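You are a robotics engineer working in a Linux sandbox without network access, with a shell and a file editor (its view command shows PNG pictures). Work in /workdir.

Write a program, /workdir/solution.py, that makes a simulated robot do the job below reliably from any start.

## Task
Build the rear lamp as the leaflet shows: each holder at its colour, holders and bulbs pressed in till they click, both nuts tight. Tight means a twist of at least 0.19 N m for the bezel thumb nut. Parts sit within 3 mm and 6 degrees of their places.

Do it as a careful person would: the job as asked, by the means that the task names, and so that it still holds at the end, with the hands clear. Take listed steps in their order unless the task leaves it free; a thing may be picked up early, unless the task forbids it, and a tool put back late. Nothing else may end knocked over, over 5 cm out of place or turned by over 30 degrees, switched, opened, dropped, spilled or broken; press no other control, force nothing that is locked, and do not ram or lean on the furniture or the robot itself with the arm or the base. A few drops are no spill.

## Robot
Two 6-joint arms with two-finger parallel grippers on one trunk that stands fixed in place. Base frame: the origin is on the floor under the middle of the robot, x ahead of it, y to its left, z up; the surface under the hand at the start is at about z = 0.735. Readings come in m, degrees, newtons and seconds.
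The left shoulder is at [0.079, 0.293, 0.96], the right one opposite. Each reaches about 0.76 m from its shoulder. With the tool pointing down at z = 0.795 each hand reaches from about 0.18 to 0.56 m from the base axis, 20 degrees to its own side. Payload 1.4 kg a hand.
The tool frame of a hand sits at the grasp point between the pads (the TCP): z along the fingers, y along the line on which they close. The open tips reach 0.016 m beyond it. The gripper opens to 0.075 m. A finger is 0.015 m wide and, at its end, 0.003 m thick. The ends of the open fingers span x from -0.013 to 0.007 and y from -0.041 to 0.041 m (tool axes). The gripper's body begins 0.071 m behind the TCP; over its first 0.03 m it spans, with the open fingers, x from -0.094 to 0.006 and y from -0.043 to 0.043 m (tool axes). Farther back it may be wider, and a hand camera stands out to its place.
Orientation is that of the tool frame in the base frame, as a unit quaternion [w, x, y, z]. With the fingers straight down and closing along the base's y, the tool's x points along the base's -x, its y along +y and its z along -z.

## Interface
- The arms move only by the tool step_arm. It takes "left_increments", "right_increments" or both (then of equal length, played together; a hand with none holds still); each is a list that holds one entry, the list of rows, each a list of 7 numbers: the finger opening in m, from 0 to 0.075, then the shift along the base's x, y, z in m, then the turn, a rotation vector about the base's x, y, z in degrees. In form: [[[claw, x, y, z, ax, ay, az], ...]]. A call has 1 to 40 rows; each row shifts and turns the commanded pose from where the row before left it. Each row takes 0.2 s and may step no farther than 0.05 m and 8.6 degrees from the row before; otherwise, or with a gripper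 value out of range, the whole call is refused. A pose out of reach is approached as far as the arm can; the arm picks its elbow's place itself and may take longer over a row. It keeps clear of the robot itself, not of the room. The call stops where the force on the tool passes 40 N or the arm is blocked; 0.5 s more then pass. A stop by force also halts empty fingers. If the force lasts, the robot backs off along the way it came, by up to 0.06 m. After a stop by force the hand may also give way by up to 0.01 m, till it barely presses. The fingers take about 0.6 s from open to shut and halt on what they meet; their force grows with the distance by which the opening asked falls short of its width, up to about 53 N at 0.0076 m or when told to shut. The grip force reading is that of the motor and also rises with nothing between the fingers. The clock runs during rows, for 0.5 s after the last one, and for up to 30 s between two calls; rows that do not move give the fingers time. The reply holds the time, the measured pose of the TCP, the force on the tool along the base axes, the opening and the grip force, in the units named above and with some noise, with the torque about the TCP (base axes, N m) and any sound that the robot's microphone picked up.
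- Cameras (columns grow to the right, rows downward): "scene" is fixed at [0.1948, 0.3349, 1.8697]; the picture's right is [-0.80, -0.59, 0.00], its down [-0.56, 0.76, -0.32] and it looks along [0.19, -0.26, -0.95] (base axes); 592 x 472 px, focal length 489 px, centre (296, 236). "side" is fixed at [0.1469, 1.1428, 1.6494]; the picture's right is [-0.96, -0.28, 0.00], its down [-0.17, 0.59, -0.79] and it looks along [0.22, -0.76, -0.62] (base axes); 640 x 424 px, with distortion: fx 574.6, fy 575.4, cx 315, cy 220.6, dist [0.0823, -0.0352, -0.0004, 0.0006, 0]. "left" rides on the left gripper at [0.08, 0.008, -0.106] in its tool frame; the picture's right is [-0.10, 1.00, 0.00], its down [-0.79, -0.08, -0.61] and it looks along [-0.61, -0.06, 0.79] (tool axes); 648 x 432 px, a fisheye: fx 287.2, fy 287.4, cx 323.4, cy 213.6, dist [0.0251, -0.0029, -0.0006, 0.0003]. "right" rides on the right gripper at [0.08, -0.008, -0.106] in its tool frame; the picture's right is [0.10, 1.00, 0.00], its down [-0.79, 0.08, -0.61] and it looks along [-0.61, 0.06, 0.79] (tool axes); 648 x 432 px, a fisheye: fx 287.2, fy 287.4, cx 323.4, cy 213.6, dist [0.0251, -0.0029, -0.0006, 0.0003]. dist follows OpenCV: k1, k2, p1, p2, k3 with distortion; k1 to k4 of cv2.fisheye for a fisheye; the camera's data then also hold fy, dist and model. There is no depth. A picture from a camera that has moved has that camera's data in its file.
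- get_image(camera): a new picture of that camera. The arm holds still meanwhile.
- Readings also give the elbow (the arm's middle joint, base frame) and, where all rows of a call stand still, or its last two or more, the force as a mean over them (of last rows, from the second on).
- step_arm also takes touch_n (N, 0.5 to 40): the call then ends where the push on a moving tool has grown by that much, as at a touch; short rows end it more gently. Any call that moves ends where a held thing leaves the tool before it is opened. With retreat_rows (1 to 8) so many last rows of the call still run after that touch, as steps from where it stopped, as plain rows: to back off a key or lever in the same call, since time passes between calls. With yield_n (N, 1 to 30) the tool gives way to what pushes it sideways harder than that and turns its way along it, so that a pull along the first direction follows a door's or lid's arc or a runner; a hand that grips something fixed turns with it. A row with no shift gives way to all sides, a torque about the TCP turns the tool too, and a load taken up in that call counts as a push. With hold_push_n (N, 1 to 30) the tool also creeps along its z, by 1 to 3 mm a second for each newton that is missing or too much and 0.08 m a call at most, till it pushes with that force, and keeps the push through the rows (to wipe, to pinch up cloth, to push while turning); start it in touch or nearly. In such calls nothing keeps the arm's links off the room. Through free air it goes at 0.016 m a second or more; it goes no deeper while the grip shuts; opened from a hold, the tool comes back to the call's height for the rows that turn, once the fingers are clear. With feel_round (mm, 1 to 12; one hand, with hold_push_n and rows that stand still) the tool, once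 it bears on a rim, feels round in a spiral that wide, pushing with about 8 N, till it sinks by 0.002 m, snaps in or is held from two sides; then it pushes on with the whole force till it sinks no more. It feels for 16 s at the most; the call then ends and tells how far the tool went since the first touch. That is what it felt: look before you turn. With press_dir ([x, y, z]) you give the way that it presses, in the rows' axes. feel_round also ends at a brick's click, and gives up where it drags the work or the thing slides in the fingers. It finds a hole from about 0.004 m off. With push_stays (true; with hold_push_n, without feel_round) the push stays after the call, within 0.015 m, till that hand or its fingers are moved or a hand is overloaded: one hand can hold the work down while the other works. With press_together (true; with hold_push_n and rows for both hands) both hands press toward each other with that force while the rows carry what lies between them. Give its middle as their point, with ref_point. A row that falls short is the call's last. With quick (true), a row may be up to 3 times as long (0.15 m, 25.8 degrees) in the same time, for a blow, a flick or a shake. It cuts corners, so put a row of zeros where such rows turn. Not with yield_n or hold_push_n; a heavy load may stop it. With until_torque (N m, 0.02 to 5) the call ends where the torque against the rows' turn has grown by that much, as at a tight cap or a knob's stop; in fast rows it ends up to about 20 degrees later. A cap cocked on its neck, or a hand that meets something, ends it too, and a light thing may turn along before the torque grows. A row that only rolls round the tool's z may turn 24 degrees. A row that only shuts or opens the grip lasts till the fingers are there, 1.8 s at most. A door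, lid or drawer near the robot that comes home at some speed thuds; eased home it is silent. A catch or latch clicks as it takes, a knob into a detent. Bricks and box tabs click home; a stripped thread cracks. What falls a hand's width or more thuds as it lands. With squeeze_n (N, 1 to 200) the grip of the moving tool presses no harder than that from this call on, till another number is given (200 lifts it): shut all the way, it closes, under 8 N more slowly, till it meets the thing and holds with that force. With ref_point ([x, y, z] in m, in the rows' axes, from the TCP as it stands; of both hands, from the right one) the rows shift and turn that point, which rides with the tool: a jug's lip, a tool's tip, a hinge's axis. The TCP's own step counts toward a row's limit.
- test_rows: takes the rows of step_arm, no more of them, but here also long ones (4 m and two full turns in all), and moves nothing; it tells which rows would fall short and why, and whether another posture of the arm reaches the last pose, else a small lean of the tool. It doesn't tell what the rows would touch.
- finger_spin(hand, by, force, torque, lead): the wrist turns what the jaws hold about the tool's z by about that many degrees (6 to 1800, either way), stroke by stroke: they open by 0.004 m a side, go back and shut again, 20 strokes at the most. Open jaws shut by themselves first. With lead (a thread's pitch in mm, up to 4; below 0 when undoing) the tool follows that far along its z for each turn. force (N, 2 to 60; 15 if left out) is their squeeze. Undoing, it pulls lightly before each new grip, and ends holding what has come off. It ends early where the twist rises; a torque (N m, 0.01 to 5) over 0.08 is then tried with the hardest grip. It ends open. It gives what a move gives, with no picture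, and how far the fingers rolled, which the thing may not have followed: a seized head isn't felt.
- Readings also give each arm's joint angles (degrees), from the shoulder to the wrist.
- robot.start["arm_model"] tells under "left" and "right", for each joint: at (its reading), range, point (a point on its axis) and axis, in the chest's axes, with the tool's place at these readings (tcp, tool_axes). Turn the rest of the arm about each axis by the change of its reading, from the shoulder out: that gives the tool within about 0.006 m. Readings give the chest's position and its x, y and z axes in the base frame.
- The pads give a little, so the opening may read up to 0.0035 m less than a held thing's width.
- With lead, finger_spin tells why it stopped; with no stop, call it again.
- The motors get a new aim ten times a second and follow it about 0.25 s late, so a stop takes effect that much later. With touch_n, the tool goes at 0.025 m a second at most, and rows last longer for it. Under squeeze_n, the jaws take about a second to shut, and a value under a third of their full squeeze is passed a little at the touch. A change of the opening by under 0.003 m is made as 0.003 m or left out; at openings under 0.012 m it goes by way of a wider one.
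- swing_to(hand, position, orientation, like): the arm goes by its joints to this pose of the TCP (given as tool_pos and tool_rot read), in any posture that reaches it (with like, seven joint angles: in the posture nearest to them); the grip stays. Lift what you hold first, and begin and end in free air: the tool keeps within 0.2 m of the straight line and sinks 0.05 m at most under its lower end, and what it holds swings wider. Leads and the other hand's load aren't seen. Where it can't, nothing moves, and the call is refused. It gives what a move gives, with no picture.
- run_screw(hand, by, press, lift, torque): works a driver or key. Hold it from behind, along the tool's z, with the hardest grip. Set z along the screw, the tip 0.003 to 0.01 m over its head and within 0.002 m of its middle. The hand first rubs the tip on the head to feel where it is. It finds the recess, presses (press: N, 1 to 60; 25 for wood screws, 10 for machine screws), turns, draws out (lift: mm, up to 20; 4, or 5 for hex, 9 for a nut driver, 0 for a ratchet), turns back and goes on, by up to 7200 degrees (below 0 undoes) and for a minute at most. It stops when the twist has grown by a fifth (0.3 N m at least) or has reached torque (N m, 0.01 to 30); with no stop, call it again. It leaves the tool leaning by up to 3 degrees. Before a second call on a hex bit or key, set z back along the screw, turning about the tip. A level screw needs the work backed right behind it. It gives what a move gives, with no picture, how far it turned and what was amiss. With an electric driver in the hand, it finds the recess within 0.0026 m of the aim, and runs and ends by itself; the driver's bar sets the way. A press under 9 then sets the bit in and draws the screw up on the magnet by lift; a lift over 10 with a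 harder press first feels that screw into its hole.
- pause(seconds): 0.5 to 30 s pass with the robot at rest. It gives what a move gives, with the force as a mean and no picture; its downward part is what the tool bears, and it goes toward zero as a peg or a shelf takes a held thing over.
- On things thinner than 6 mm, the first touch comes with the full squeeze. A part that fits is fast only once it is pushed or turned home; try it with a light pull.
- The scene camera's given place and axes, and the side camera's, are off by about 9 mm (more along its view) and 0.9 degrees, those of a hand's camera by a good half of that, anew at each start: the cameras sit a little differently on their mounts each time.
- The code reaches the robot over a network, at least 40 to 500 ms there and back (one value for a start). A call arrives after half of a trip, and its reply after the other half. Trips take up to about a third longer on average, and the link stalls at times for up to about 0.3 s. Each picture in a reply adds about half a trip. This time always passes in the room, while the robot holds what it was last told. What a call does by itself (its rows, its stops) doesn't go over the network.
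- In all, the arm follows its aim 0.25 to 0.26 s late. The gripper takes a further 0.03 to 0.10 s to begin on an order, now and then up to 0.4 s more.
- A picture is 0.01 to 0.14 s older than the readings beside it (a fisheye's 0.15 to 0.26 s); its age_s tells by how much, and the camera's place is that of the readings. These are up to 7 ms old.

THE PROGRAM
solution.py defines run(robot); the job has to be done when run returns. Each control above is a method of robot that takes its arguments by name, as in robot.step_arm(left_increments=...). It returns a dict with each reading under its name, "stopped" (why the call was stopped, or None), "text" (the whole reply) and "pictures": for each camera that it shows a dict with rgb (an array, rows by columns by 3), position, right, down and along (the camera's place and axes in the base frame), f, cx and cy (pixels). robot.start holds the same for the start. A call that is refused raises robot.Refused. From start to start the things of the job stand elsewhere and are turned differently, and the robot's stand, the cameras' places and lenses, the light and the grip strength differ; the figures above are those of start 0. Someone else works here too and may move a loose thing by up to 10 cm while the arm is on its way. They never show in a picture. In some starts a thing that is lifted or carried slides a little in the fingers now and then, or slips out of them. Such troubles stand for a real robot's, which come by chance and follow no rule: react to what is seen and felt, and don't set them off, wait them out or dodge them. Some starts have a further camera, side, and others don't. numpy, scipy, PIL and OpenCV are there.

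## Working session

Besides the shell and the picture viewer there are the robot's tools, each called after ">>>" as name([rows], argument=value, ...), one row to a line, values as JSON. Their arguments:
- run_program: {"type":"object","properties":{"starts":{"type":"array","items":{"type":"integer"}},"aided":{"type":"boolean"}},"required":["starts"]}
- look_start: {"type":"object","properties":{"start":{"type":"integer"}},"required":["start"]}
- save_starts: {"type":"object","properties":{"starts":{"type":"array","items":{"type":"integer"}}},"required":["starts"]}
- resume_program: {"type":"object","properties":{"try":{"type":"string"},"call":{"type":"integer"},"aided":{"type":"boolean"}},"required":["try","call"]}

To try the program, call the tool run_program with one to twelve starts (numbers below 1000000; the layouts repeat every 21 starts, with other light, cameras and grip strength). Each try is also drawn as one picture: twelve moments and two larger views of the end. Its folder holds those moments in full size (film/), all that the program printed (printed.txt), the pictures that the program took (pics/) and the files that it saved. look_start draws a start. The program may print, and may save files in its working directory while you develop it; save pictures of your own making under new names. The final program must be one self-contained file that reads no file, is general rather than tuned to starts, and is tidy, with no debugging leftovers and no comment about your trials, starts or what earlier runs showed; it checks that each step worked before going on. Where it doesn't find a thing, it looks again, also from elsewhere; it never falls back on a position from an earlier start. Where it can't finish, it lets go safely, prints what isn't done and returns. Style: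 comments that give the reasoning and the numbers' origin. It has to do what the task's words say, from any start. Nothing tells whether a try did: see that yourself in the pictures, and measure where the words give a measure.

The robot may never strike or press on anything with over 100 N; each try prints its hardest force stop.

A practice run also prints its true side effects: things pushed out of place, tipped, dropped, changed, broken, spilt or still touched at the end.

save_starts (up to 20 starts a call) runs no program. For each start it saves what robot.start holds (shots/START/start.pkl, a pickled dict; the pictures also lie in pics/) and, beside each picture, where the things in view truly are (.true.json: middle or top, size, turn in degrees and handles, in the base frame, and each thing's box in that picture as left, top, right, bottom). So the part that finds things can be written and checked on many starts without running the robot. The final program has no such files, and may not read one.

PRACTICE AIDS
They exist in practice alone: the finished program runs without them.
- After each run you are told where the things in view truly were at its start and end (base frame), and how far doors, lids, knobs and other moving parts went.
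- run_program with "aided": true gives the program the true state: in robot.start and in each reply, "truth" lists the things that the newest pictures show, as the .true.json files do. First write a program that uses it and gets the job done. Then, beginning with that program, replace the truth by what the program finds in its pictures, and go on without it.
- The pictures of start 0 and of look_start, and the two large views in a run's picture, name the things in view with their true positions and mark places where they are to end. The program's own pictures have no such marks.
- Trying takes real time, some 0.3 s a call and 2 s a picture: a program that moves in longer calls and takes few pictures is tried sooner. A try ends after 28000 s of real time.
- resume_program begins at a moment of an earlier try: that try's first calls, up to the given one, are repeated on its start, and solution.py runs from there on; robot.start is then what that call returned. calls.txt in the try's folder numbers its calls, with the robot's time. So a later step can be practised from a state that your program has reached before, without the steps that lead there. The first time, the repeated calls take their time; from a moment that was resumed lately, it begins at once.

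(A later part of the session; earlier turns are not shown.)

```bash
cd /workdir && cat src/p7_plan.py
```

```text
# ----------------------------------------------------------------------------------------------
# Planning: what the hand would touch, ways through the room, places to look from, and grips
# ----------------------------------------------------------------------------------------------

TIP = FINGER[1, 2]


def hand_balls(opening):
    """Centres (tool frame) and radii of balls that cover the hand, as measured by touching the table
    at many leans. The margin that they include grows from nothing at the fingertips to a few mm."""
    balls = []
    for z in (15.5, 13, 9, 4, -1, -6, -12, -19, -27, -36, -46, -58):
        back = np.interp(-z, [-15.5, -13.7, 41.2, 66], [-5.5, -6.7, -54.6, -77])
        thick = np.interp(-z, [-15.5, 11.8, 53.2, 66], [2.7, 7.5, 24.8, 30])
        radius, step = np.interp(-z, [-6, 6, 50], [0, 1, 4]), np.interp(-z, [-6, 50], [4.5, 12])
        balls += [(x, side * (opening / 2 / MM + y), z, radius) for side in (-1, 1)
                  for x in np.linspace(back, 6.7, int((6.7 - back) / step) + 2) for y in np.linspace(0, thick, int(thick / 12) + 2)]
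    balls += [(x, y, -78 - x / 14, 21) for x, y in grid(np.linspace(-84, -6, 5), np.linspace(-38, 38, 5))]
    balls += [(x, y, -108, 32) for x, y in grid([-68, -20], [-26, 26])]
    balls += [(84, y, -116, 20) for y in (-16, 0, 16)] + [(50, 0, -125, 20), (22, 0, -125, 20)]       # camera and its stalk
    balls += [(-44, 0, -160, 55)]                                                                   # wrist
    balls = np.array(balls) * MM
    return balls[:, :3], balls[:, 3]


class Room:
    """Everything that the arms have to keep clear of."""
    DECK_EDGE, DECK_TOP = 0.17, 0.87          # the robot's own deck juts over the table's front edge
    TRUNK_EDGE, TRUNK_TOP = 0.14, 1.02        # nearer to its trunk, test_rows refuses poses

    def __init__(self):
        self.bodies, self.ends = [], np.array([-0.55, 0.55])
        self.shunned = []                     # tool poses at which the present step has gone wrong

    def others(self, *without):
        return [body for body in self.bodies if body not in without]

    def distance(self, points, without=(), reach=15 * MM):
        x, y, z = np.moveaxis(points, -1, 0)
        walls = np.minimum(y - self.ends[0], self.ends[1] + 0.03 - y)
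        robot = np.minimum(np.maximum(x - self.DECK_EDGE, z - self.DECK_TOP), np.maximum(x - self.TRUNK_EDGE, z - self.TRUNK_TOP))
        return np.minimum(np.minimum(walls, robot), room_distance(points, self.others(*without), reach))

    def clearance(self, arm, poses, opening, load=(), without=()):
        """How near hand, forearm and load (points in the tool frame) come to anything at each pose."""
        centres, radii = hand_balls(opening)
        joints = arm.chain(arm.joints_for(poses))[1]
        points = np.concatenate([poses.out(np.r_[centres, np.reshape(load, (-1, 3))]), joints[:, 2:4], joints[:, 2:4].mean(1, keepdims=True)], 1)
        radii = np.r_[radii, np.zeros(len(load)), [0.055] * 3]
        return np.minimum((self.distance(points, without, radii + 20 * MM) - radii).min(-1), 20 * MM)

    def strain(self, arm, poses, opening, without=()):
        """What speaks against each pose (about 1 for a small flaw): little clearance, a joint
        near its limit, a leaning tool. Infinite where it is out of reach or something is in the way."""
        slack, tilt, side = arm.slack(poses) / DEG, np.arccos(np.clip(-poses.axis[:, 2], -1, 1)) / DEG, np.abs(poses.R[:, 2, 1])
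        cost = np.where((slack > 0) & (tilt < 66) & (side < 0.67), np.maximum(2 - slack / 7, 0) ** 2 + (tilt / 45) ** 2 + 3 * side, np.inf)
        for pose in self.shunned:
            cost += 4 * (np.linalg.norm(poses.p - pose.p, axis=1) < 0.06) * np.exp(-np.sum((poses.R - pose.R) ** 2, (1, 2)) / 0.2)
        some = np.isfinite(cost)
        if some.any():
            cost[some] += tightness(self.clearance(arm, poses[some], opening, without=without))
        return cost


def tightness(gap):
    return np.where(gap > -1 * MM, np.maximum(2 - gap / (2 * MM), 0) ** 2, np.inf)


def lowest(poses, opening, load=()):
    """Height over the table of the lowest point of hand and load."""
    centres, radii = hand_balls(opening)
    return (poses.out(np.r_[centres, np.reshape(load, (-1, 3))])[..., 2] - np.r_[radii, np.zeros(len(load))]).min(-1) - TABLE


def stack(poses):
    return Pose([pose.p for pose in poses], [pose.R for pose in poses])


OVER_PARTS = 65 * MM            # clears every loose part, also one that has been moved unseen


def route(room, arm, start, goal, opening, load=()):
    """Poses that lead clear from start to goal: up, across, and down, as low as will do."""
    ends = stack([start, goal])
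    low, need = lowest(ends, opening, load), min(15 * MM, room.clearance(arm, ends, opening, load).min() - 2 * MM)
    for height, pull in sorted(grid(OVER_PARTS + np.array([0, 0.03, 0.06, 0.1, 0.15]), [0, 0.015, 0.05, 0.12]).tolist(), key=sum):
        inward = unit((arm.base - ends.p) * [1, 1, 0]) * np.clip(arm.distance(ends.p) - 0.27, 0, pull)[:, None]
        raised = ends.shifted(EZ * np.maximum(height - low, 0)[:, None] + inward)
        stops = stack([start, raised[0], raised[1], goal])
        if arm.slack(raised).min() < min(0, arm.slack(ends).min() - 1e-3):
            continue
        q = arm.joints_for(stops)
        legs = [arm.true_pose(np.linspace(a, b, int(np.abs(b - a).max() / (2.5 * DEG)) + 4)) for a, b in zip(q, q[1:])]
        if lowest(legs[1], opening, load).min() > OVER_PARTS - 10 * MM and all(room.clearance(arm, leg, opening, load).min() > need for leg in legs):
            return [stops[i] for i in (1, 2, 3) if i == 3 or np.abs(q[i] - q[i - 1]).max() > 0.2 * DEG and (i == 1 or np.abs(q[3] - q[2]).max() > 0.2 * DEG)]
    raise NoWay("there is no clear way for the arm")


def viewpoints(room, arm, point, count, seen_from=()):
    """Tool poses from which the camera sees the point from near by, and from other sides than
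    those it has been seen from."""
    heading, tilt, sight, distance = grid(arm.bearing(point) + span(100 * DEG, 25 * DEG), np.arange(-20, 56, 15) * DEG,
                                          np.array([10, 24, 42]) * DEG, [0.18, 0.21, 0.26]).T
    R = lean(heading, tilt)
    toward = -(R @ turn(1, -sight))[..., 2]                # sight: angle from the fingers' direction, away from the camera
    poses = Pose(point + toward * distance[:, None] - R @ RECKONED_MOUNT[arm.hand].p, R)
    cost = distance / 0.05 + (sight > 0.6) + np.abs(heading - arm.bearing(point)) * 0.4 + np.maximum(0.75 - toward[:, 2], 0) * 10
    usable = (arm.slack(poses) > 12 * DEG) & (lowest(poses, WIDE) > OVER_PARTS + 5 * MM)
    if usable.any():
        usable[usable] = room.clearance(arm, poses[usable], WIDE) > 18 * MM
    sameness = lambda direction: 5 * np.exp(-(angle_between(toward, direction) / (30 * DEG)) ** 2)
    cost, chosen = np.where(usable, cost, np.inf) + sum(sameness(eye - point) for eye in seen_from), []
    while len(chosen) < count and np.isfinite(cost.min()):
        chosen.append(cost.argmin())
        cost += sameness(toward[chosen[-1]])
        cost[chosen[-1]] = np.inf
    return [poses[k] for k in sorted(chosen, key=lambda k: heading[k])]


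def way_out(pose):
    """The direction, as near upward as can be, in which open fingers slide off what is between them."""
    return unit(EZ - pose.R[..., 1] * pose.R[..., 2, 1, None])


def grips(point, bite, headings, leans):
    """Tool poses (body frame) that close on a point, with the fingertips `bite` beyond it."""
    R = lean(*grid(headings, leans).T)
    return Pose(point - R[..., 2] * (TIP - bite), R)


def taking(room, arm, body, holds, width):
    """The cost of taking the body with each of the holds, and the opening to come with."""
    poses, options = body.pose @ holds, []
    for play, price in ((11 * MM, 0), (7 * MM, 0.7), (4 * MM, 2.5)):
        options.append(room.strain(arm, poses, min(width + play, WIDE)) + price)
    cost, some = np.min(options, 0), np.isfinite(np.min(options, 0))
    if some.any():
        cost[some] += tightness(room.clearance(arm, poses[some], width, without=[body]) + 2 * MM)
    return cost, np.minimum(width + np.array([11, 7, 4])[np.argmin(options, 0)] * MM, WIDE)


def way_is_clear(room, arm, pose, opening, without=()):
    """Whether the hand can come down to this pose, no nearer to anything than it is at the end."""
    poses = stack([pose.shifted(way_out(pose) * rise * MM) for rise in (0, 4, 8, 13, 19, 26, 34, 43, 55)])
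    gap = room.clearance(arm, poses, opening, without=without)
    return gap.min() > min(gap[0], 3 * MM) - 1 * MM and arm.slack(poses).min() > -1e-9


def placing(room, arm, places, hold, width, without=(), extra=0):
    """The best of the places (poses of the body) for a hand with this hold, and its cost."""
    poses = places @ hold
    cost = room.strain(arm, poses, min(width + LET_GO, WIDE), without) + extra
    for k in np.argsort(cost)[:6]:
        if np.isfinite(cost[k]) and way_is_clear(room, arm, poses[k], min(width + LET_GO, WIDE), without):
            return cost[k], places[k]
    return np.inf, None


LET_GO = 8 * MM                 # by this much the fingers open to leave a part
SPINS = np.arange(-180, 180, 15) * DEG


def spun(pose):
    """A round part's pose, turned every way about its axis."""
    return pose @ Pose(np.zeros((len(SPINS), 3)), turn(2, SPINS))


def free_spot(room, arms, without=()):
    """A bare place on the table that these arms reach easily."""
    spots = grid(np.arange(0.25, 0.5, 0.015), span(0.48, 0.015), [TABLE + 0.005])
    free = np.min([body.distance(spots) for body in room.others(*without)] + [spots[:, 1] - room.ends[0] - 0.08], 0)
    far = np.max([np.abs(arm.distance(spots) - 0.31) for arm in arms], 0)
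    return spots[np.argmin(np.maximum(0.09 - free, 0) ** 2 * 4 + far ** 2 + (free < 0.04))] - EZ * 0.005


class Grip:
    """How a hand takes a body: the tool's pose in the body's frame, the body's width there, and the
    opening to come with. `final` tells whether a part can go into the lamp in this grip."""

    def __init__(self, hand, hold, width, opening, final=False):
        self.hand, self.hold, self.width, self.opening, self.final = hand, hold, width, opening, final


# The most that the tool may lean while a part goes home: presses need the force in line with the
# wrist, and a nut is turned about the tool's z. A bulb can also be stood loosely in its holder.
MOST_LEAN = {"holder": 11 * DEG, "bulb": 11 * DEG, "cup": 46 * DEG, "lens": 46 * DEG, "nut": 0.1 * DEG}


def can_finish(arm, kind, seat):
    """Whether the arm reaches a seat with the tool upright; for a nut, all through the wrist's strokes."""
    slack = arm.slack(spun(seat) @ grips(EZ * kind.grips[0], kind.bite, [0], [0])[0])
    return np.mean(slack > 5 * DEG) > (0.55 if kind.name == "nut" else 0)


NUT_OPENING = 36 * MM


def stroke_round(arm, kind, stud):
    """Upright tool poses round a nut, clockwise in steps of 7.5 degrees, as far as the arm can roll."""
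    angles = arm.bearing(stud) - span(90 * DEG, 7.5 * DEG)
    poses = Pose(np.tile(stud, (len(angles), 1)), turn(2, angles)) @ grips(EZ * kind.grips[0], kind.bite, [0], [0])[0]
    return [poses[k] for k in np.nonzero(arm.slack(poses) > 8 * DEG)[0]]


def relay_spot(room, arms, arm, part, seat):
    """Where this arm can set a part down for the arm that will finish with it."""
    able = [other for other in arms if seat and can_finish(other, part.kind, seat)] or [arm]
    return free_spot(room, [arm, arm if arm in able else able[0]], [part])


def plan_grip(room, arms, part, seat, lay_price):
    """The best next grip on a part: one that serves at its seat (if any) too, else one that brings it
    to a bare place on the table, standing if it can, where it can be taken anew."""
    kind, least, best = part.kind, np.inf, None
    part.pose = Pose(part.pose.p, turn(2, np.arctan2(*part.pose.axis[1::-1])) @ turn(1, np.arccos(np.clip(part.pose.axis[2], -1, 1))))
    leans, headings = np.arange(-180, 180, 5) * DEG, np.arange(0, 360, 10) * DEG
    styles = [(0, kind.grips[0], kind.bite), (1, kind.grips[0], 3 * MM)] + [(1.5, height, 4.5 * MM) for height in kind.grips[1:]]
    for arm in sorted(arms, key=lambda arm: arm.distance(part.pose.p)):
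        spot = relay_spot(room, arms, arm, part, seat)
        for odd, height, bite in styles:
            if odd >= least:
                continue
            holds, width, final = grips(EZ * height, bite, headings, leans), kind.width_at(height), bool(seat) and height == kind.grips[0]
            cost, opening = taking(room, arm, part, holds, width)
            cost = (cost + odd).reshape(len(headings), len(leans))
            for j in np.argsort(cost.min(0)):
                usable = [i * len(leans) + j for i in np.argsort(cost[:, j])[:4] if cost[i, j] < least]
                k = next((k for k in usable if way_is_clear(room, arm, part.pose @ holds[k], opening[k])), None)
                if k is not None:
                    grip = Grip(arm.hand, holds[k], width, opening[k], final)
                    total = cost.flat[k] + plan_place(room, arm, part, grip, seat, spot, lay_price, least - cost.flat[k])[0]
                    if total < least:
                        least, best = total, grip
    if best is None:
        raise Trouble(f"the fingers cannot get at the {part}")
    log("grip", best.hand, "cost", least, "tilt", np.arccos(-(part.pose @ best.hold).axis[2]) / DEG, "opening", best.opening / MM)   #D
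    return best


def plan_place(room, arm, part, grip, seat, spot, lay_price, limit=np.inf, leeway=0):
    """Where this grip best brings the part: the cost, the purpose, and the part's pose there."""
    square = Pose(R=turn(2, np.arctan2(grip.hold.R[0, 1], grip.hold.R[1, 1])))      # the closing line along the part's y
    hold, best = square @ grip.hold, (np.inf, None, None)
    for purpose, price, places, extra in destinations(room, arm, part, grip.final, seat, spot, np.arctan2(hold.axis[0], -hold.axis[2]), lay_price, leeway):
        if price < min(limit, best[0]):
            cost, place = placing(room, arm, places, hold, grip.width, [part], extra)
            if price + cost < best[0]:
                best = price + cost, purpose, place @ square
    return best


def destinations(room, arm, part, final, seat, spot, leaning, lay_price, leeway):
    """Where a hold with this lean can bring a part: purpose, its price, the poses, their own prices."""
    kind = part.kind
    if final and abs(leaning) < MOST_LEAN[kind.name] + leeway and (kind.name != "nut" or can_finish(arm, kind, seat)):
        roll = wrap(spun(seat).yaw - arm.bearing(seat.p))
        yield "home", abs(leaning), spun(seat), roll ** 2 * (kind.name == "nut")
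    elif final and kind.name == "bulb" and abs(leaning) < 66 * DEG:
        yield "loose", 1.5 + (leaning < 0), spun(seat), 0       # leaning backward, the globe hides the holder
    # The hand can lean by some 40 degrees either way before it meets the table, which is hardly enough
    # to stand up a lying part. Let go a little askew, the part rights itself: it would topple at 25.
    for askew in np.array([0, 6, 12]) * DEG if kind.name != "bulb" and abs(leaning) < 66 * DEG else ():
        R = turn(2, SPINS) @ turn(1, np.sign(leaning) * askew)
        yield "stand", 2.5 + 20 * leeway + (askew / (9 * DEG)) ** 2, set_on(kind, spot, R), 0
    if abs(leaning) > 25 * DEG:
        places = set_on(kind, spot, turn(2, SPINS) @ turn(1, np.sign(leaning) * kind.lies))
        toward = np.arctan2(places.axis[:, 1], places.axis[:, 0]) + np.pi
        after = places.out(EZ[None] * kind.grips[0])[:, 0], lean(toward, 40 * DEG)       # the hold that will stand it up
        after = Pose(after[0] - after[1][..., 2] * (TIP - kind.bite), after[1])
        yield "lay", lay_price + 20 * leeway, places, np.minimum(room.strain(arm, after, kind.width + LET_GO, [part]), 6) - 0.8


def set_on(kind, spot, R):
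    """The poses with these axes at which a part touches the table with its middle over the spot."""
    return Pose(spot - R @ kind.middle - EZ * ((kind.skin - kind.middle) @ R[0, 2]).min(), R)


# Holds on the bezel, a plate of 5 mm: across its width, with the fingertips just over what it lies
# on, and through its two middle holes, which lets the hand lean as far as the reach needs.
ACROSS_BEZEL = grips(EZ * 2.5 * MM, 2 * MM, [0, np.pi], np.array([-7, -3, 3]) * DEG)
BY_WEB = grips(EZ * 2.5 * MM, 10 * MM, [np.pi / 2, -np.pi / 2], np.arange(0, 54, 3) * DEG)


def plan_carry(room, arms, body, holds, width, places, extra=0):
    """The best hand, hold and place for carrying a flat body: cost, grip and place."""
    best = np.inf, None, None
    for arm in arms:
        poses, opening = body.pose @ holds, min(width + 11 * MM, WIDE)
        cost = room.strain(arm, poses.shifted(EZ * 3 * MM), opening, [body])
        for k in np.argsort(cost)[:4]:
            if cost[k] < best[0]:
                lifted = places.shifted(EZ * max(0, -lowest(places[:1] @ holds[k], width)[0]))
                total = cost[k] + room.strain(arm, (lifted @ holds[k]).shifted(EZ * 3 * MM), opening, [body]) + extra
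                if total.min() < best[0]:
                    best = total.min(), Grip(arm.hand, holds[k], width, opening), lifted[total.argmin()]
    return best


def bezel_spots(room, arms, bezel):
    """Bare places on the table where the bezel can be taken across its width, and their prices."""
    x, y, yaw = grid(np.arange(0.28, 0.54, 0.02), span(0.44, 0.04), bezel.pose.yaw + span(60 * DEG, 10 * DEG)).T
    places = Pose(np.c_[x, y, np.full(len(x), TABLE)], turn(2, yaw))
    rim = places.out(grid(span(0.176, 0.022), span(0.033, 0.033), [0.005]))
    free = np.min([body.distance(rim).min(1) for body in room.others(bezel)] + [room.distance(rim + EZ * 0.04).min(1)], 0)
    free, keep = np.minimum(free, 25 * MM), np.nonzero(free > 10 * MM)[0]
    after = np.min([room.strain(arm, (places[keep] @ ACROSS_BEZEL[k]).shifted(EZ * 4 * MM), WIDE, [bezel]) for arm in arms for k in (0, 3)], 0)
    return places[keep[after < 6]], (after + (25 * MM - free[keep]) / (10 * MM))[after < 6]
```

```bash
cd /workdir && cat src/p8_eyes.py
```

```text
# ----------------------------------------------------------------------------------------------
# The work place: getting about in it, and keeping track of what is where
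# ----------------------------------------------------------------------------------------------

OTHER = {"left": "right", "right": "left"}
PARK = {hand: Pose([0.30, 0.35 * SIDE[hand], 0.95], lean(0, 0)) for hand in HANDS}

# First views of the left hand (mirrored for the right): bearing from the shoulder, distance, height,
# heading against that bearing, tilt. They see the middle of the table while every joint takes
# several angles, and stay over it, clear of whatever stands at its ends and its back.
FIRST_VIEWS = ((-30, 0.42, 0.87, 90, -30), (-45, 0.40, 0.87, 75, 30), (-40, 0.42, 0.87, 45, 30), (-50, 0.52, 0.90, 45, 20),
               (-35, 0.38, 0.87, 30, 30), (-30, 0.54, 0.87, 30, 20), (-25, 0.50, 0.87, 0, 10), (-5, 0.38, 0.87, 30, -10),
               (0, 0.46, 0.87, -30, 10), (5, 0.48, 0.87, -90, 0))
ACROSS = -np.pi / 2 + span(20 * DEG, 0.7 * DEG)       # long things lie roughly along the table
DEPTHS = (0.16, 0.79)                                 # the part of the table's depth that the arms reach


class Bench:
    def __init__(self, robot):
        self.rig, self.room = Rig(robot), Room()
        self.arms = self.rig.arms
        self.parked, self.housing, self.bezel = set(), None, None

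    def park(self, hand):
        if hand not in self.parked:
            self.travel(hand, PARK[hand], alone=False)
            self.parked.add(hand)

    def travel(self, hand, goal, load=(), alone=True):
        """Takes a hand to a pose by a clear way, with the other one out of the way."""
        if alone:
            self.park(OTHER[hand])
        self.parked.discard(hand)
        opening = self.rig.width(hand) if len(load) else max(self.rig.opening[hand], self.rig.width(hand))
        self.rig.go(hand, *route(self.room, self.arms[hand], self.rig.tool(hand), goal, opening, load))

    def first_views(self, hand):
        """Calibrates a hand's camera on its fingers, over bare table, and takes the first views."""
        rig, arm, side = self.rig, self.arms[hand], SIDE[hand]
        place = np.array([0.27, side * 0.1, 0.86])
        rig.go(hand, Pose(place, lean(arm.bearing(place), -25 * DEG)))
        fingers, views = [], []
        for opening in (0.03, 0.055, WIDE):
            rig.set_fingers(hand, opening)
            fingers.append(rig.look(hand))
        arm.table_tint = np.median(tint(fingers[-1].smooth())[60:200, 200:450].reshape(-1, 2), 0)
        rig.mount[hand], share = calibrate_mount(fingers)
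        log(hand, "mount", share, rig.mount[hand].minus(RECKONED_MOUNT[hand]) / s6)   #D
        for bearing, distance, z, heading, tilt in FIRST_VIEWS:
            place = np.r_[(arm.base + distance * turn(2, side * bearing * DEG)[:, 0])[:2], z]
            rig.go(hand, Pose(place, lean(side * (bearing + heading) * DEG, tilt * DEG)))
            views.append(rig.look(hand))
        rig.go(hand, PARK[hand])
        return views

    def survey(self):
        """Finds the furniture, calibrates the arms on it, and then finds the parts."""
        for hand in HANDS:
            self.rig.go(hand, PARK[hand])
        views = [view for hand in HANDS for view in self.first_views(hand)]
        self.parked, arms = set(HANDS), list(self.arms.values())
        self.housing = calibrate_on_housing(views)
        for view in views:
            view.put(view.reckoned())
        self.bezel = search_flat(views, BEZEL, TABLE + BEZEL_LIES * MM, (0.5, 0.72), (-0.2, 0.2), ACROSS)
        furniture = [self.housing, self.bezel, search_flat(views, BOARD, TABLE, (0.4, 0.62), (0.2, 0.55), ACROSS),
                     search_flat(views, RACK, TABLE, (0.4, 0.62), (-0.55, -0.2), np.r_[ACROSS, ACROSS + np.pi])]
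        fit(views, furniture, arms=arms, reaches=(3, 3, 2))
        rest = Body(REST, flat(*self.bezel.pose.p[:2], TABLE, self.bezel.pose.yaw))
        self.room.bodies, self.room.ends = furniture + [find_leaflet(views, self.bezel), rest], find_table_ends(views)
        log("ends", self.room.ends, [(b.pose.p * 1000, round(b.pose.yaw / DEG)) for b in self.room.bodies])   #D
        self.cover(views, (0.36, 0.69), self.room.ends + [0.09, -0.09])
        fit(views, furniture, arms=arms, reaches=(3, 2))
        log("survey", len(views), np.std([v.tool.minus(v.reckoned()) for v in views], 0) / s6, [float(round(agreement(views[::2], b)[0], 2)) for b in furniture])   #D
        self.take_stock(views, DEPTHS, self.room.ends + [0.02, -0.02])

    def cover(self, views, xs, ys, count=3):
        """Adds views until each place within the bounds shows in several from near by."""
        spaced = lambda ends: np.linspace(*ends, int(np.ceil(np.ptp(ends) / 0.115)) + 1)
        leaflet = next(body for body in self.room.bodies if body.shape is LEAFLET)
        for point in grid(spaced(ys), spaced(xs), [TABLE + 0.02])[:, [1, 0, 2]]:
            along, behind, _ = leaflet.pose.into(point)
            if behind < -0.02 or abs(along) > 0.23:
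                self.look_round(views, point, count)
        return views

    def look_round(self, views, point, count):
        arm, ball = self.arms["left" if point[1] > 0 else "right"], point + 0.03 * np.r_[np.eye(3)[:2], -np.eye(3)[:2]]
        eyes = [view.camera.p for view in views if np.linalg.norm(view.camera.p - point) < 0.27 and view.sees(ball).all()]
        for pose in viewpoints(self.room, arm, point, count - len(eyes), eyes) if len(eyes) < count else ():
            try:
                self.rig.opening[arm.hand] = WIDE
                self.travel(arm.hand, pose)
                views.append(self.rig.look(arm.hand))
            except NoWay:
                log("no way to a viewpoint", point)   #D
                continue
        return views

    def loose(self):
        return [body for body in self.room.bodies if isinstance(body, Part) and not body.place]

    def fitted(self):
        return [body for body in self.room.bodies if body.place]

    def take_stock(self, views, xs, ys):
        """Replaces what was known of the loose parts within the bounds by what the views show."""
        gone = [part for part in self.loose() if within(part.middle, xs, ys)]
        self.room.bodies = self.room.others(*gone)
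        wanted = {sort: number - sum(isinstance(body, Part) and body.sort == sort for body in self.room.bodies) for sort, number in STOCK.items()}
        dbg.stock(views, self.room.bodies, wanted, xs, ys, gone, globals())   #D
        found = find_parts(views, wanted, self.room.bodies, xs, ys, gone)
        self.room.bodies += found
        for p in found: log("  found", p, p.middle * 1000, "tilt", np.arccos(p.pose.axis[2]) / DEG, "merit", p.merit, *[(p.middle - g.middle) * 1000 for g in gone if g.sort == p.sort][:1])   #D
        return found

    def register(self, views):
        """Lines fresh views up on the furniture near them, which may itself have crept a little."""
        near = [body.expect_level(1 * MM, 0.3 * DEG) for body in self.room.bodies if body.shape in (HOUSING, BOARD, RACK)
                and any(body.distance(view.camera.p) < 0.25 for view in views)]
        near = [body for body in near if agreement(views, body, self.room.bodies)[0] > 0.15]
        if near:
            fit(views, near, self.room.bodies, (3, 2))
        self.ride()

    def ride(self):
        for body in self.fitted():
            body.pose = self.housing.pose @ body.place

    def search(self, centre, half):
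        """Looks afresh at a square of the table."""
        xs = np.clip(centre[0] + np.array([-half, half]), *DEPTHS)
        ys = np.clip(centre[1] + np.array([-half, half]), *(self.room.ends + [0.02, -0.02]))
        views = self.look_round([], centre, 4) if half < 0.06 else self.cover([], xs + [0.04, -0.04], ys + [0.04, -0.04], 4)
        self.register(views)
        found = self.take_stock(views, xs, ys)
        for p in found[:1]: [snap(f"insp{i}", v, [p], self.room.bodies, p.middle, 50) for i, v in enumerate(views_of(views, p.middle, 0.01, 2))]   #D
        return found

    def find(self, sort, last, skip=0):
        """A loose part of this sort near the place `last`, just seen from close by. It is looked for where
        it is known to be, then round there (someone may have moved it by 0.1 m), then all over the table."""
        for half in (0.14, 0.14, 1.0, None):
            known = sorted((part for part in self.loose() if part.sort == sort), key=lambda part: np.linalg.norm(part.middle - last))
            if known:
                last = known[0 if self.housing.distance(known[0].middle) < 0.05 else skip % len(known)].middle
                found = [part for part in self.search(last, 0.045) if part.sort == sort]
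                if found:
                    return min(found, key=lambda part: np.linalg.norm(part.middle - last))
            if half and (known or half > 0.5):
                self.search(last, half)
        raise Missing(f"no {sort[1]} {sort[0]} is to be found")

    def sight(self, hand, bodies, view=None, hidden_by=()):
        """Finds from one picture where the tool is against these bodies, and how well the first shows."""
        view, others = view or self.rig.look(hand), [*self.room.bodies, *hidden_by]
        view.put(self.rig.tool(hand))
        before = self.rig.tool(hand).inv() @ bodies[0].pose   #D
        shifts = grid(span(12 * MM, 1 * MM), span(12 * MM, 1 * MM), [0])
        score = sum(support([view], body, shifts, others) for body in bodies) - 0.003 * np.linalg.norm(shifts, axis=1) / MM
        view.put(view.tool.shifted(-shifts[score.argmax()]))
        fit([view], bodies, others, (3, 2))
        self.rig.trust(view)
        self.ride()
        share, count = agreement([view], bodies[0], others)
        log("sight", "q", view.q / DEG, share, count, "drift", self.rig.drift[hand] / s6, "moved in tool", (view.tool.inv() @ bodies[0].pose).minus(before) / s6)   #D
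        snap("sight", view, [*bodies, *hidden_by], others, view.tool.out([0, 0, 0.035]), 110)   #D
        return share
```

```bash
cd /workdir && sed -n 1,270p src/p9_job.py
```

```text
# ----------------------------------------------------------------------------------------------
# The job
# ----------------------------------------------------------------------------------------------

SHOWS = 0.3                     # least share of a body's edges that a picture has to bear out
STEPS = ([(("holder", colour), x) for colour, x in SOCKETS.items()]             # in the leaflet's order
         + [(("cup", "grey"), x) for x in SOCKETS.values()]
         + [(("bulb", colour), x) for colour, x in zip(("amber", "clear", "clear", "clear"), SOCKETS.values())]
         + [(("lens", colour), x) for colour, x in zip(("amber", "red", "red", "clear"), SOCKETS.values())]
         + [(("bezel", "grey"), 0)] + [(("nut", "brass"), x) for x in STUDS])
# Where a hole is tried: the pictures give it within about a millimetre, and it takes from as far.
SEEK = np.concatenate([turn(2, 2 * np.pi * (np.arange(n) + r) / n)[..., 0] * r * MM for r, n in ((0, 2), (1.3, 4), (2.5, 6))])


class Load:
    """A body in a hand: its pose in the tool's frame as it was taken, and as it was last seen."""

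    def __init__(self, body, grip, taken, lag):
        self.body, self.grip, self.taken, self.held = body, grip, taken, taken
        self.lag = lag                   # of the arm's joints, before the load last touched anything

    @property
    def skin(self):
        return self.held.out(self.body.skin)

    def tool_for(self, place):
        return place @ self.held.inv()

    def fitted(self, view, guess, start):
        tool, body = view.tool, self.body
        body.pose = tool @ guess
        body.expect([1 * MM, 0.4 * MM, 1 * MM], [1 * DEG, 1.5 * DEG, 1 * DEG], tool.R).pose = tool @ start
        fit([view], [body], view_sd=FIXED, reaches=(3, 2))
        view.put(tool)
        return agreement([view], body)[0], tool.inv() @ body.pose

    def follow(self, view):
        """Finds the body between the fingers. The pads hold it on their middle plane, in which it
        may slide and turn. One camera hardly sees a slide along its line of sight, so there it is
        taken to have gone the way its weight pulls; and only a much better fit is believed."""
        body, tool, centre = self.body, view.tool, self.held.out(self.grip.hold.out([0, 0, TIP / 2]))
        share, held = self.fitted(view, self.taken, self.held)
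        slides, tries = np.arange(-3, 13, 0.75)[:, None] * MM * unit(-tool.R[2] * [1, 0, 1]), []
        for pitch in span(24 * DEG, 4 * DEG):
            turned = Pose(centre, turn(1, pitch)) @ Pose(-centre) @ self.held
            body.pose = tool @ turned
            score = support([view], body, slides @ tool.R.T) - 0.003 * (np.linalg.norm(slides, axis=1) / MM + abs(pitch) / DEG)
            tries.append((score.max(), turned.shifted(slides[score.argmax()])))
        start = max(tries, key=lambda t: t[0])[1]
        if np.linalg.norm(start.p - held.p) > 1.5 * MM:
            better, slid = self.fitted(view, start, start)
            log("SLID?", share, better, slid.minus(self.held) / s6)   #D
            if better > max(share + 0.15, 0.5):
                log("SLID")   #D
                share, held, self.taken = better, slid, start
        self.held, body.pose = held, tool @ held
        log("in hand", share, self.held.minus(self.taken) / s6, dbg.truth(body, tool))   #D
        return share


class Job(Bench):
    def __init__(self, robot):
        super().__init__(robot)
        self.loads, self.done = {}, []

    # ---- handling --------------------------------------------------------------------------

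    def lower(self, hand, goal, heights):
        """Comes down in steps, each of which makes up for what the last one missed."""
        for height in heights:
            self.rig.line(hand, goal.shifted(way_out(goal) * height * MM), 8 * MM if height > 10 else 4 * MM)
        log("   lowered", heights[-1], self.rig.tool(hand).minus(goal.shifted(way_out(goal) * heights[-1] * MM)) / s6, "lag", self.rig.lag(hand) / DEG)   #D

    def rise(self, hand, height):
        tool = self.rig.tool(hand)
        self.rig.line(hand, tool.shifted(way_out(tool) * height), 6 * MM)

    def reach_for(self, body, grip, alone=True):
        """Brings the open fingers round a body, looking twice on the way that it is still there."""
        hand, goal = grip.hand, lambda: body.pose @ grip.hold
        self.travel(hand, goal().shifted(way_out(goal()) * 55 * MM), alone=alone)
        self.rig.opening[hand] = grip.opening
        for heights in ((42,), (22,)):
            self.lower(hand, goal(), heights)
            if isinstance(body, Part):
                body.expect([1.5 * MM, 1.5 * MM, 0.3 * MM], [1 * DEG] * 3)
            else:
                body.expect_level(2 * MM, 1 * DEG)
            if self.sight(hand, [body]) < SHOWS:
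                raise Trouble("the thing is no longer where it was")
        self.hover(hand, goal(), 11 * MM)
        self.lower(hand, goal(), (4, 0))
        if (self.rig.tool(hand).p - goal().p)[2] > 2 * MM:
            self.lower(hand, goal(), (0,))
        if (self.rig.tool(hand).p - goal().p)[2] > 3 * MM:
            raise Trouble("the hand has met something on its way down")

    def shut(self, body, grip, squeeze):
        hand = grip.hand
        self.rig.set_fingers(hand, 0, squeeze_n=squeeze)
        self.rig.set_fingers(hand, 0)
        log("shut", self.rig.width(hand) / MM, "of", grip.width / MM, self.rig.reply[hand + "_grasp_force"], self.rig.tool(hand).minus(body.pose @ grip.hold) / s6)   #D
        self.loads[hand] = Load(body, grip, self.rig.tool(hand).inv() @ body.pose, self.rig.lag(hand))
        if not self.holds(hand):
            raise Trouble("the fingers did not get a proper hold")
        return self.loads[hand]

    def holds(self, hand):
        """The pads give by up to 3.5 mm (task sheet)."""
        return -5 * MM < self.rig.width(hand) - self.loads[hand].grip.width < 2.5 * MM

    def pick_up(self, body, grip, squeeze):
        self.reach_for(body, grip)
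        load = self.shut(body, grip, squeeze)
        load.taken = load.held = load.taken.shifted(-EY * load.taken.out(grip.hold.p)[1])       # the pads centre it
        self.room.bodies.remove(body)
        self.rise(grip.hand, 45 * MM)
        self.check_load(grip.hand)
        return load

    def check_load(self, hand):
        view = self.rig.look(hand)
        shown = self.holds(hand) and self.loads[hand].follow(view) > 0.2
        snap("hand", view, [self.loads[hand].body], (), view.tool.out([0, 0, 0.01]), 90)   #D
        if not shown:
            raise Trouble("the thing has slipped in the fingers")
        return view

    def let_go(self, hand):
        """Opens as far as there is room, and leaves upward."""
        rig, load = self.rig, self.loads.pop(hand)
        tool = rig.tool(hand)
        load.body.pose = tool @ load.held
        openings = np.minimum(load.grip.width + np.array([20 * MM, 14 * MM, LET_GO]), WIDE)
        rig.set_fingers(hand, next((w for w in openings if self.room.clearance(rig.arms[hand], stack([tool]), w, without=[load.body])[0] > 3 * MM), openings[-1]))
        if load.body not in self.room.bodies:
            self.room.bodies.append(load.body)
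        self.rise(hand, 40 * MM)

    def set_down(self, hand, place):
        load = self.loads[hand]
        self.travel(hand, load.tool_for(place.shifted(EZ * 35 * MM)), load.skin)
        self.check_load(hand)
        self.lower(hand, load.tool_for(place), (15, 6, -1))
        self.let_go(hand)

    def recover(self):
        """Frees the hands after a step has gone wrong."""
        for hand in HANDS:
            load = self.loads.get(hand)
            if load and load.body not in self.room.bodies and self.rig.width(hand) > 4 * MM:
                self.rise(hand, 15 * MM)
                self.lay_aside(hand)
            elif load:
                self.let_go(hand)
            elif lowest(stack([self.rig.tool(hand)]), WIDE)[0] < OVER_PARTS:
                self.rise(hand, 30 * MM)

    def lay_aside(self, hand):
        """Sets whatever is in the hand down on bare table, just as it hangs."""
        load, arm, tool = self.loads[hand], self.arms[hand], self.rig.tool(hand)
        spot = free_spot(self.room, [arm])
        turned = Pose(R=turn(2, SPINS) @ tool.R @ load.held.R)
        lows = turned.out(load.body.skin)[..., 2].min(1)
        places = Pose(spot - (turned.R @ load.body.shape.middle) * [1, 1, 0] - EZ * lows[:, None], turned.R)
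        places = places.shifted(EZ * max(0, 2 * MM - lowest(places @ load.held.inv(), WIDE).min()))
        goal = load.tool_for(places[self.room.strain(arm, places @ load.held.inv(), load.grip.width).argmin()])
        self.travel(hand, goal.shifted(EZ * 35 * MM), load.skin)
        self.lower(hand, goal, (15, 6, 1))
        self.let_go(hand)

    # ---- the housing -----------------------------------------------------------------------

    def bring_housing(self):
        """Where it lies, the arms cannot press straight down on the sockets. Both hands carry it
        by its posts to the place between them that each reaches from end to end."""
        rig, housing = self.rig, self.housing
        homes = [flat(x, y, TABLE, np.sign(housing.pose.yaw) * np.pi / 2) for x, y in grid([0.30, 0.29, 0.28, 0.31, 0.27], [0, -0.015, 0.015])]
        free = [min(Body(HOUSING, home).distance(body.pose.out(body.skin)).min() for body in self.room.others(housing, *self.fitted)) for home in homes]
        home = homes[np.argmax(np.minimum(free, 30 * MM))]
        log("home", home.p, np.array(free) / MM)   #D
        posts = []
        for hand in HANDS:
            x = max(STUDS, key=lambda x: SIDE[hand] * housing.pose.out([x * MM, 0, 0])[1])
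            holds = grips(np.array([x, 0, 37]) * MM, 9 * MM, span(50 * DEG, 10 * DEG) - housing.pose.yaw, span(40 * DEG, 5 * DEG))
            cost, opening = taking(self.room, self.arms[hand], housing, holds, 18 * MM)
            k = np.argmin(cost + self.room.strain(self.arms[hand], home @ holds, 30 * MM, [housing]))
            if not np.isfinite(cost[k]):
                raise Trouble("the housing's posts are out of reach")
            posts.append(Grip(hand, holds[k], 18 * MM, opening[k]))
        for grip in posts:
            self.reach_for(housing, grip, alone=grip is posts[0])
        loads = [self.shut(housing, grip, 200) for grip in posts]
        stops = [housing.pose, housing.pose.shifted(EZ * 35 * MM), home.shifted(EZ * 35 * MM), home.shifted(EZ * 8 * MM), home]
        for start, goal, pace in zip(stops, stops[1:], (6 * MM, 12 * MM, 6 * MM, 2 * MM)):
            rig.run({load.grip.hand: [rig.command_for(load.grip.hand, load.tool_for(pose), load.lag)
                                      for pose in between(start, goal, pace) + [goal]] for load in loads})
            log("carry", [rig.tool(l.grip.hand).minus(l.tool_for(goal))[:3] / MM for l in loads], [rig.width(h) for h in HANDS])   #D
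        for hand in HANDS:
            rig.set_fingers(hand, 40 * MM)
        self.loads, housing.pose = {}, home
        for hand in HANDS:
            self.rise(hand, 65 * MM)
        self.find_housing(0.02)

    def find_housing(self, half):
        old = self.housing.pose
        views = [view for x in (-0.07, 0.07) for view in self.look_round([], old.out([x, 0, 0.03]), 3)]
        self.housing.pose = search_flat(views, HOUSING, TABLE, old.p[0] + np.array([-half, half]), old.p[1] + np.array([-half, half]),
                                        old.yaw + span(4 * half, 0.5 * DEG)).pose
        self.ride()
        fit(views, [self.housing.expect_level(5 * MM, 2 * DEG)], self.room.bodies)
        self.ride()
        log("housing", self.housing.pose.p * 1000, self.housing.pose.yaw / DEG, agreement(views, self.housing, self.room.bodies), np.array([v.tool.minus(v.reckoned()) / s6 for v in views]))   #D

    # ---- round parts -----------------------------------------------------------------------

    def seat(self, kind, x):
        return self.housing.pose @ flat(x * MM, 0, kind.seat)

    def fit_part(self, sort, x, attempt):
        """Takes a part to its seat, by way of the table as often as it has to be gripped anew."""
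        kind, arms = KINDS[sort[0]], list(self.arms.values())
        last, skip = self.seat(kind, x).p, attempt // 2
        for lay_price in (7, 15, 30, 60):          # laying it down again and again would lead nowhere
            part = self.find(sort, last, skip)
            seat = self.seat(kind, x)
            grip = plan_grip(self.room, arms, part, seat, lay_price)
            load, arm = self.pick_up(part, grip, kind.squeeze), self.arms[grip.hand]
            grip.hold = load.held.inv()
            _, purpose, place = plan_place(self.room, arm, part, grip, seat, relay_spot(self.room, arms, arm, part, seat), lay_price, leeway=5 * DEG)
            log("purpose", purpose)   #D
            if purpose is None:
                raise Trouble(f"there is no place for the {part} in this grip")
            if purpose in ("home", "loose"):
                return self.assemble(grip.hand, self.housing.pose.inv() @ place, x, purpose == "loose")
            self.set_down(grip.hand, place)
            last, skip = place.p, 0
        raise Trouble(f"the {part} does not come to lie so that it can be put in")

    def line_up(self, hand, place, heights):
        """Brings the load down over its place in the housing's frame, looking at both at each height."""
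        load = self.loads[hand]
        goal = lambda height: load.tool_for((self.housing.pose @ place).shifted(EZ * height))
        self.travel(hand, goal(heights[0] + 15 * MM), load.skin)
        for height in heights:
            self.lower(hand, goal(height), (0,))
            view = self.check_load(hand)
            lamp = Body(LAMP if load.body is self.bezel else HOUSING, self.housing.pose).expect_level(1.5 * MM, 0.5 * DEG)
            if self.sight(hand, [lamp], view, [load.body]) < SHOWS:
                raise Trouble("the housing is no longer where it was")
            self.housing.pose = lamp.pose
            self.ride()
        return goal(0)

    def assemble(self, hand, place, x, loosely):
        part = self.loads[hand].body
        kind, entry = part.kind, part.kind.entry - part.kind.seat
        goal = self.line_up(hand, place, (entry + 16 * MM, entry + 7 * MM))
        if kind.name == "nut":
            self.screw_on(hand, goal, entry)
            self.let_go(hand)
            self.check_seat(hand, part, place)
        elif kind.name in ("holder", "bulb"):
            goal = self.insert(hand, goal, entry)
            home = not loosely and self.press(hand, goal)
            if loosely:
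                self.push(hand, goal.shifted(EZ * 3 * MM), 2)
                self.ease(hand)
            self.let_go(hand)
```

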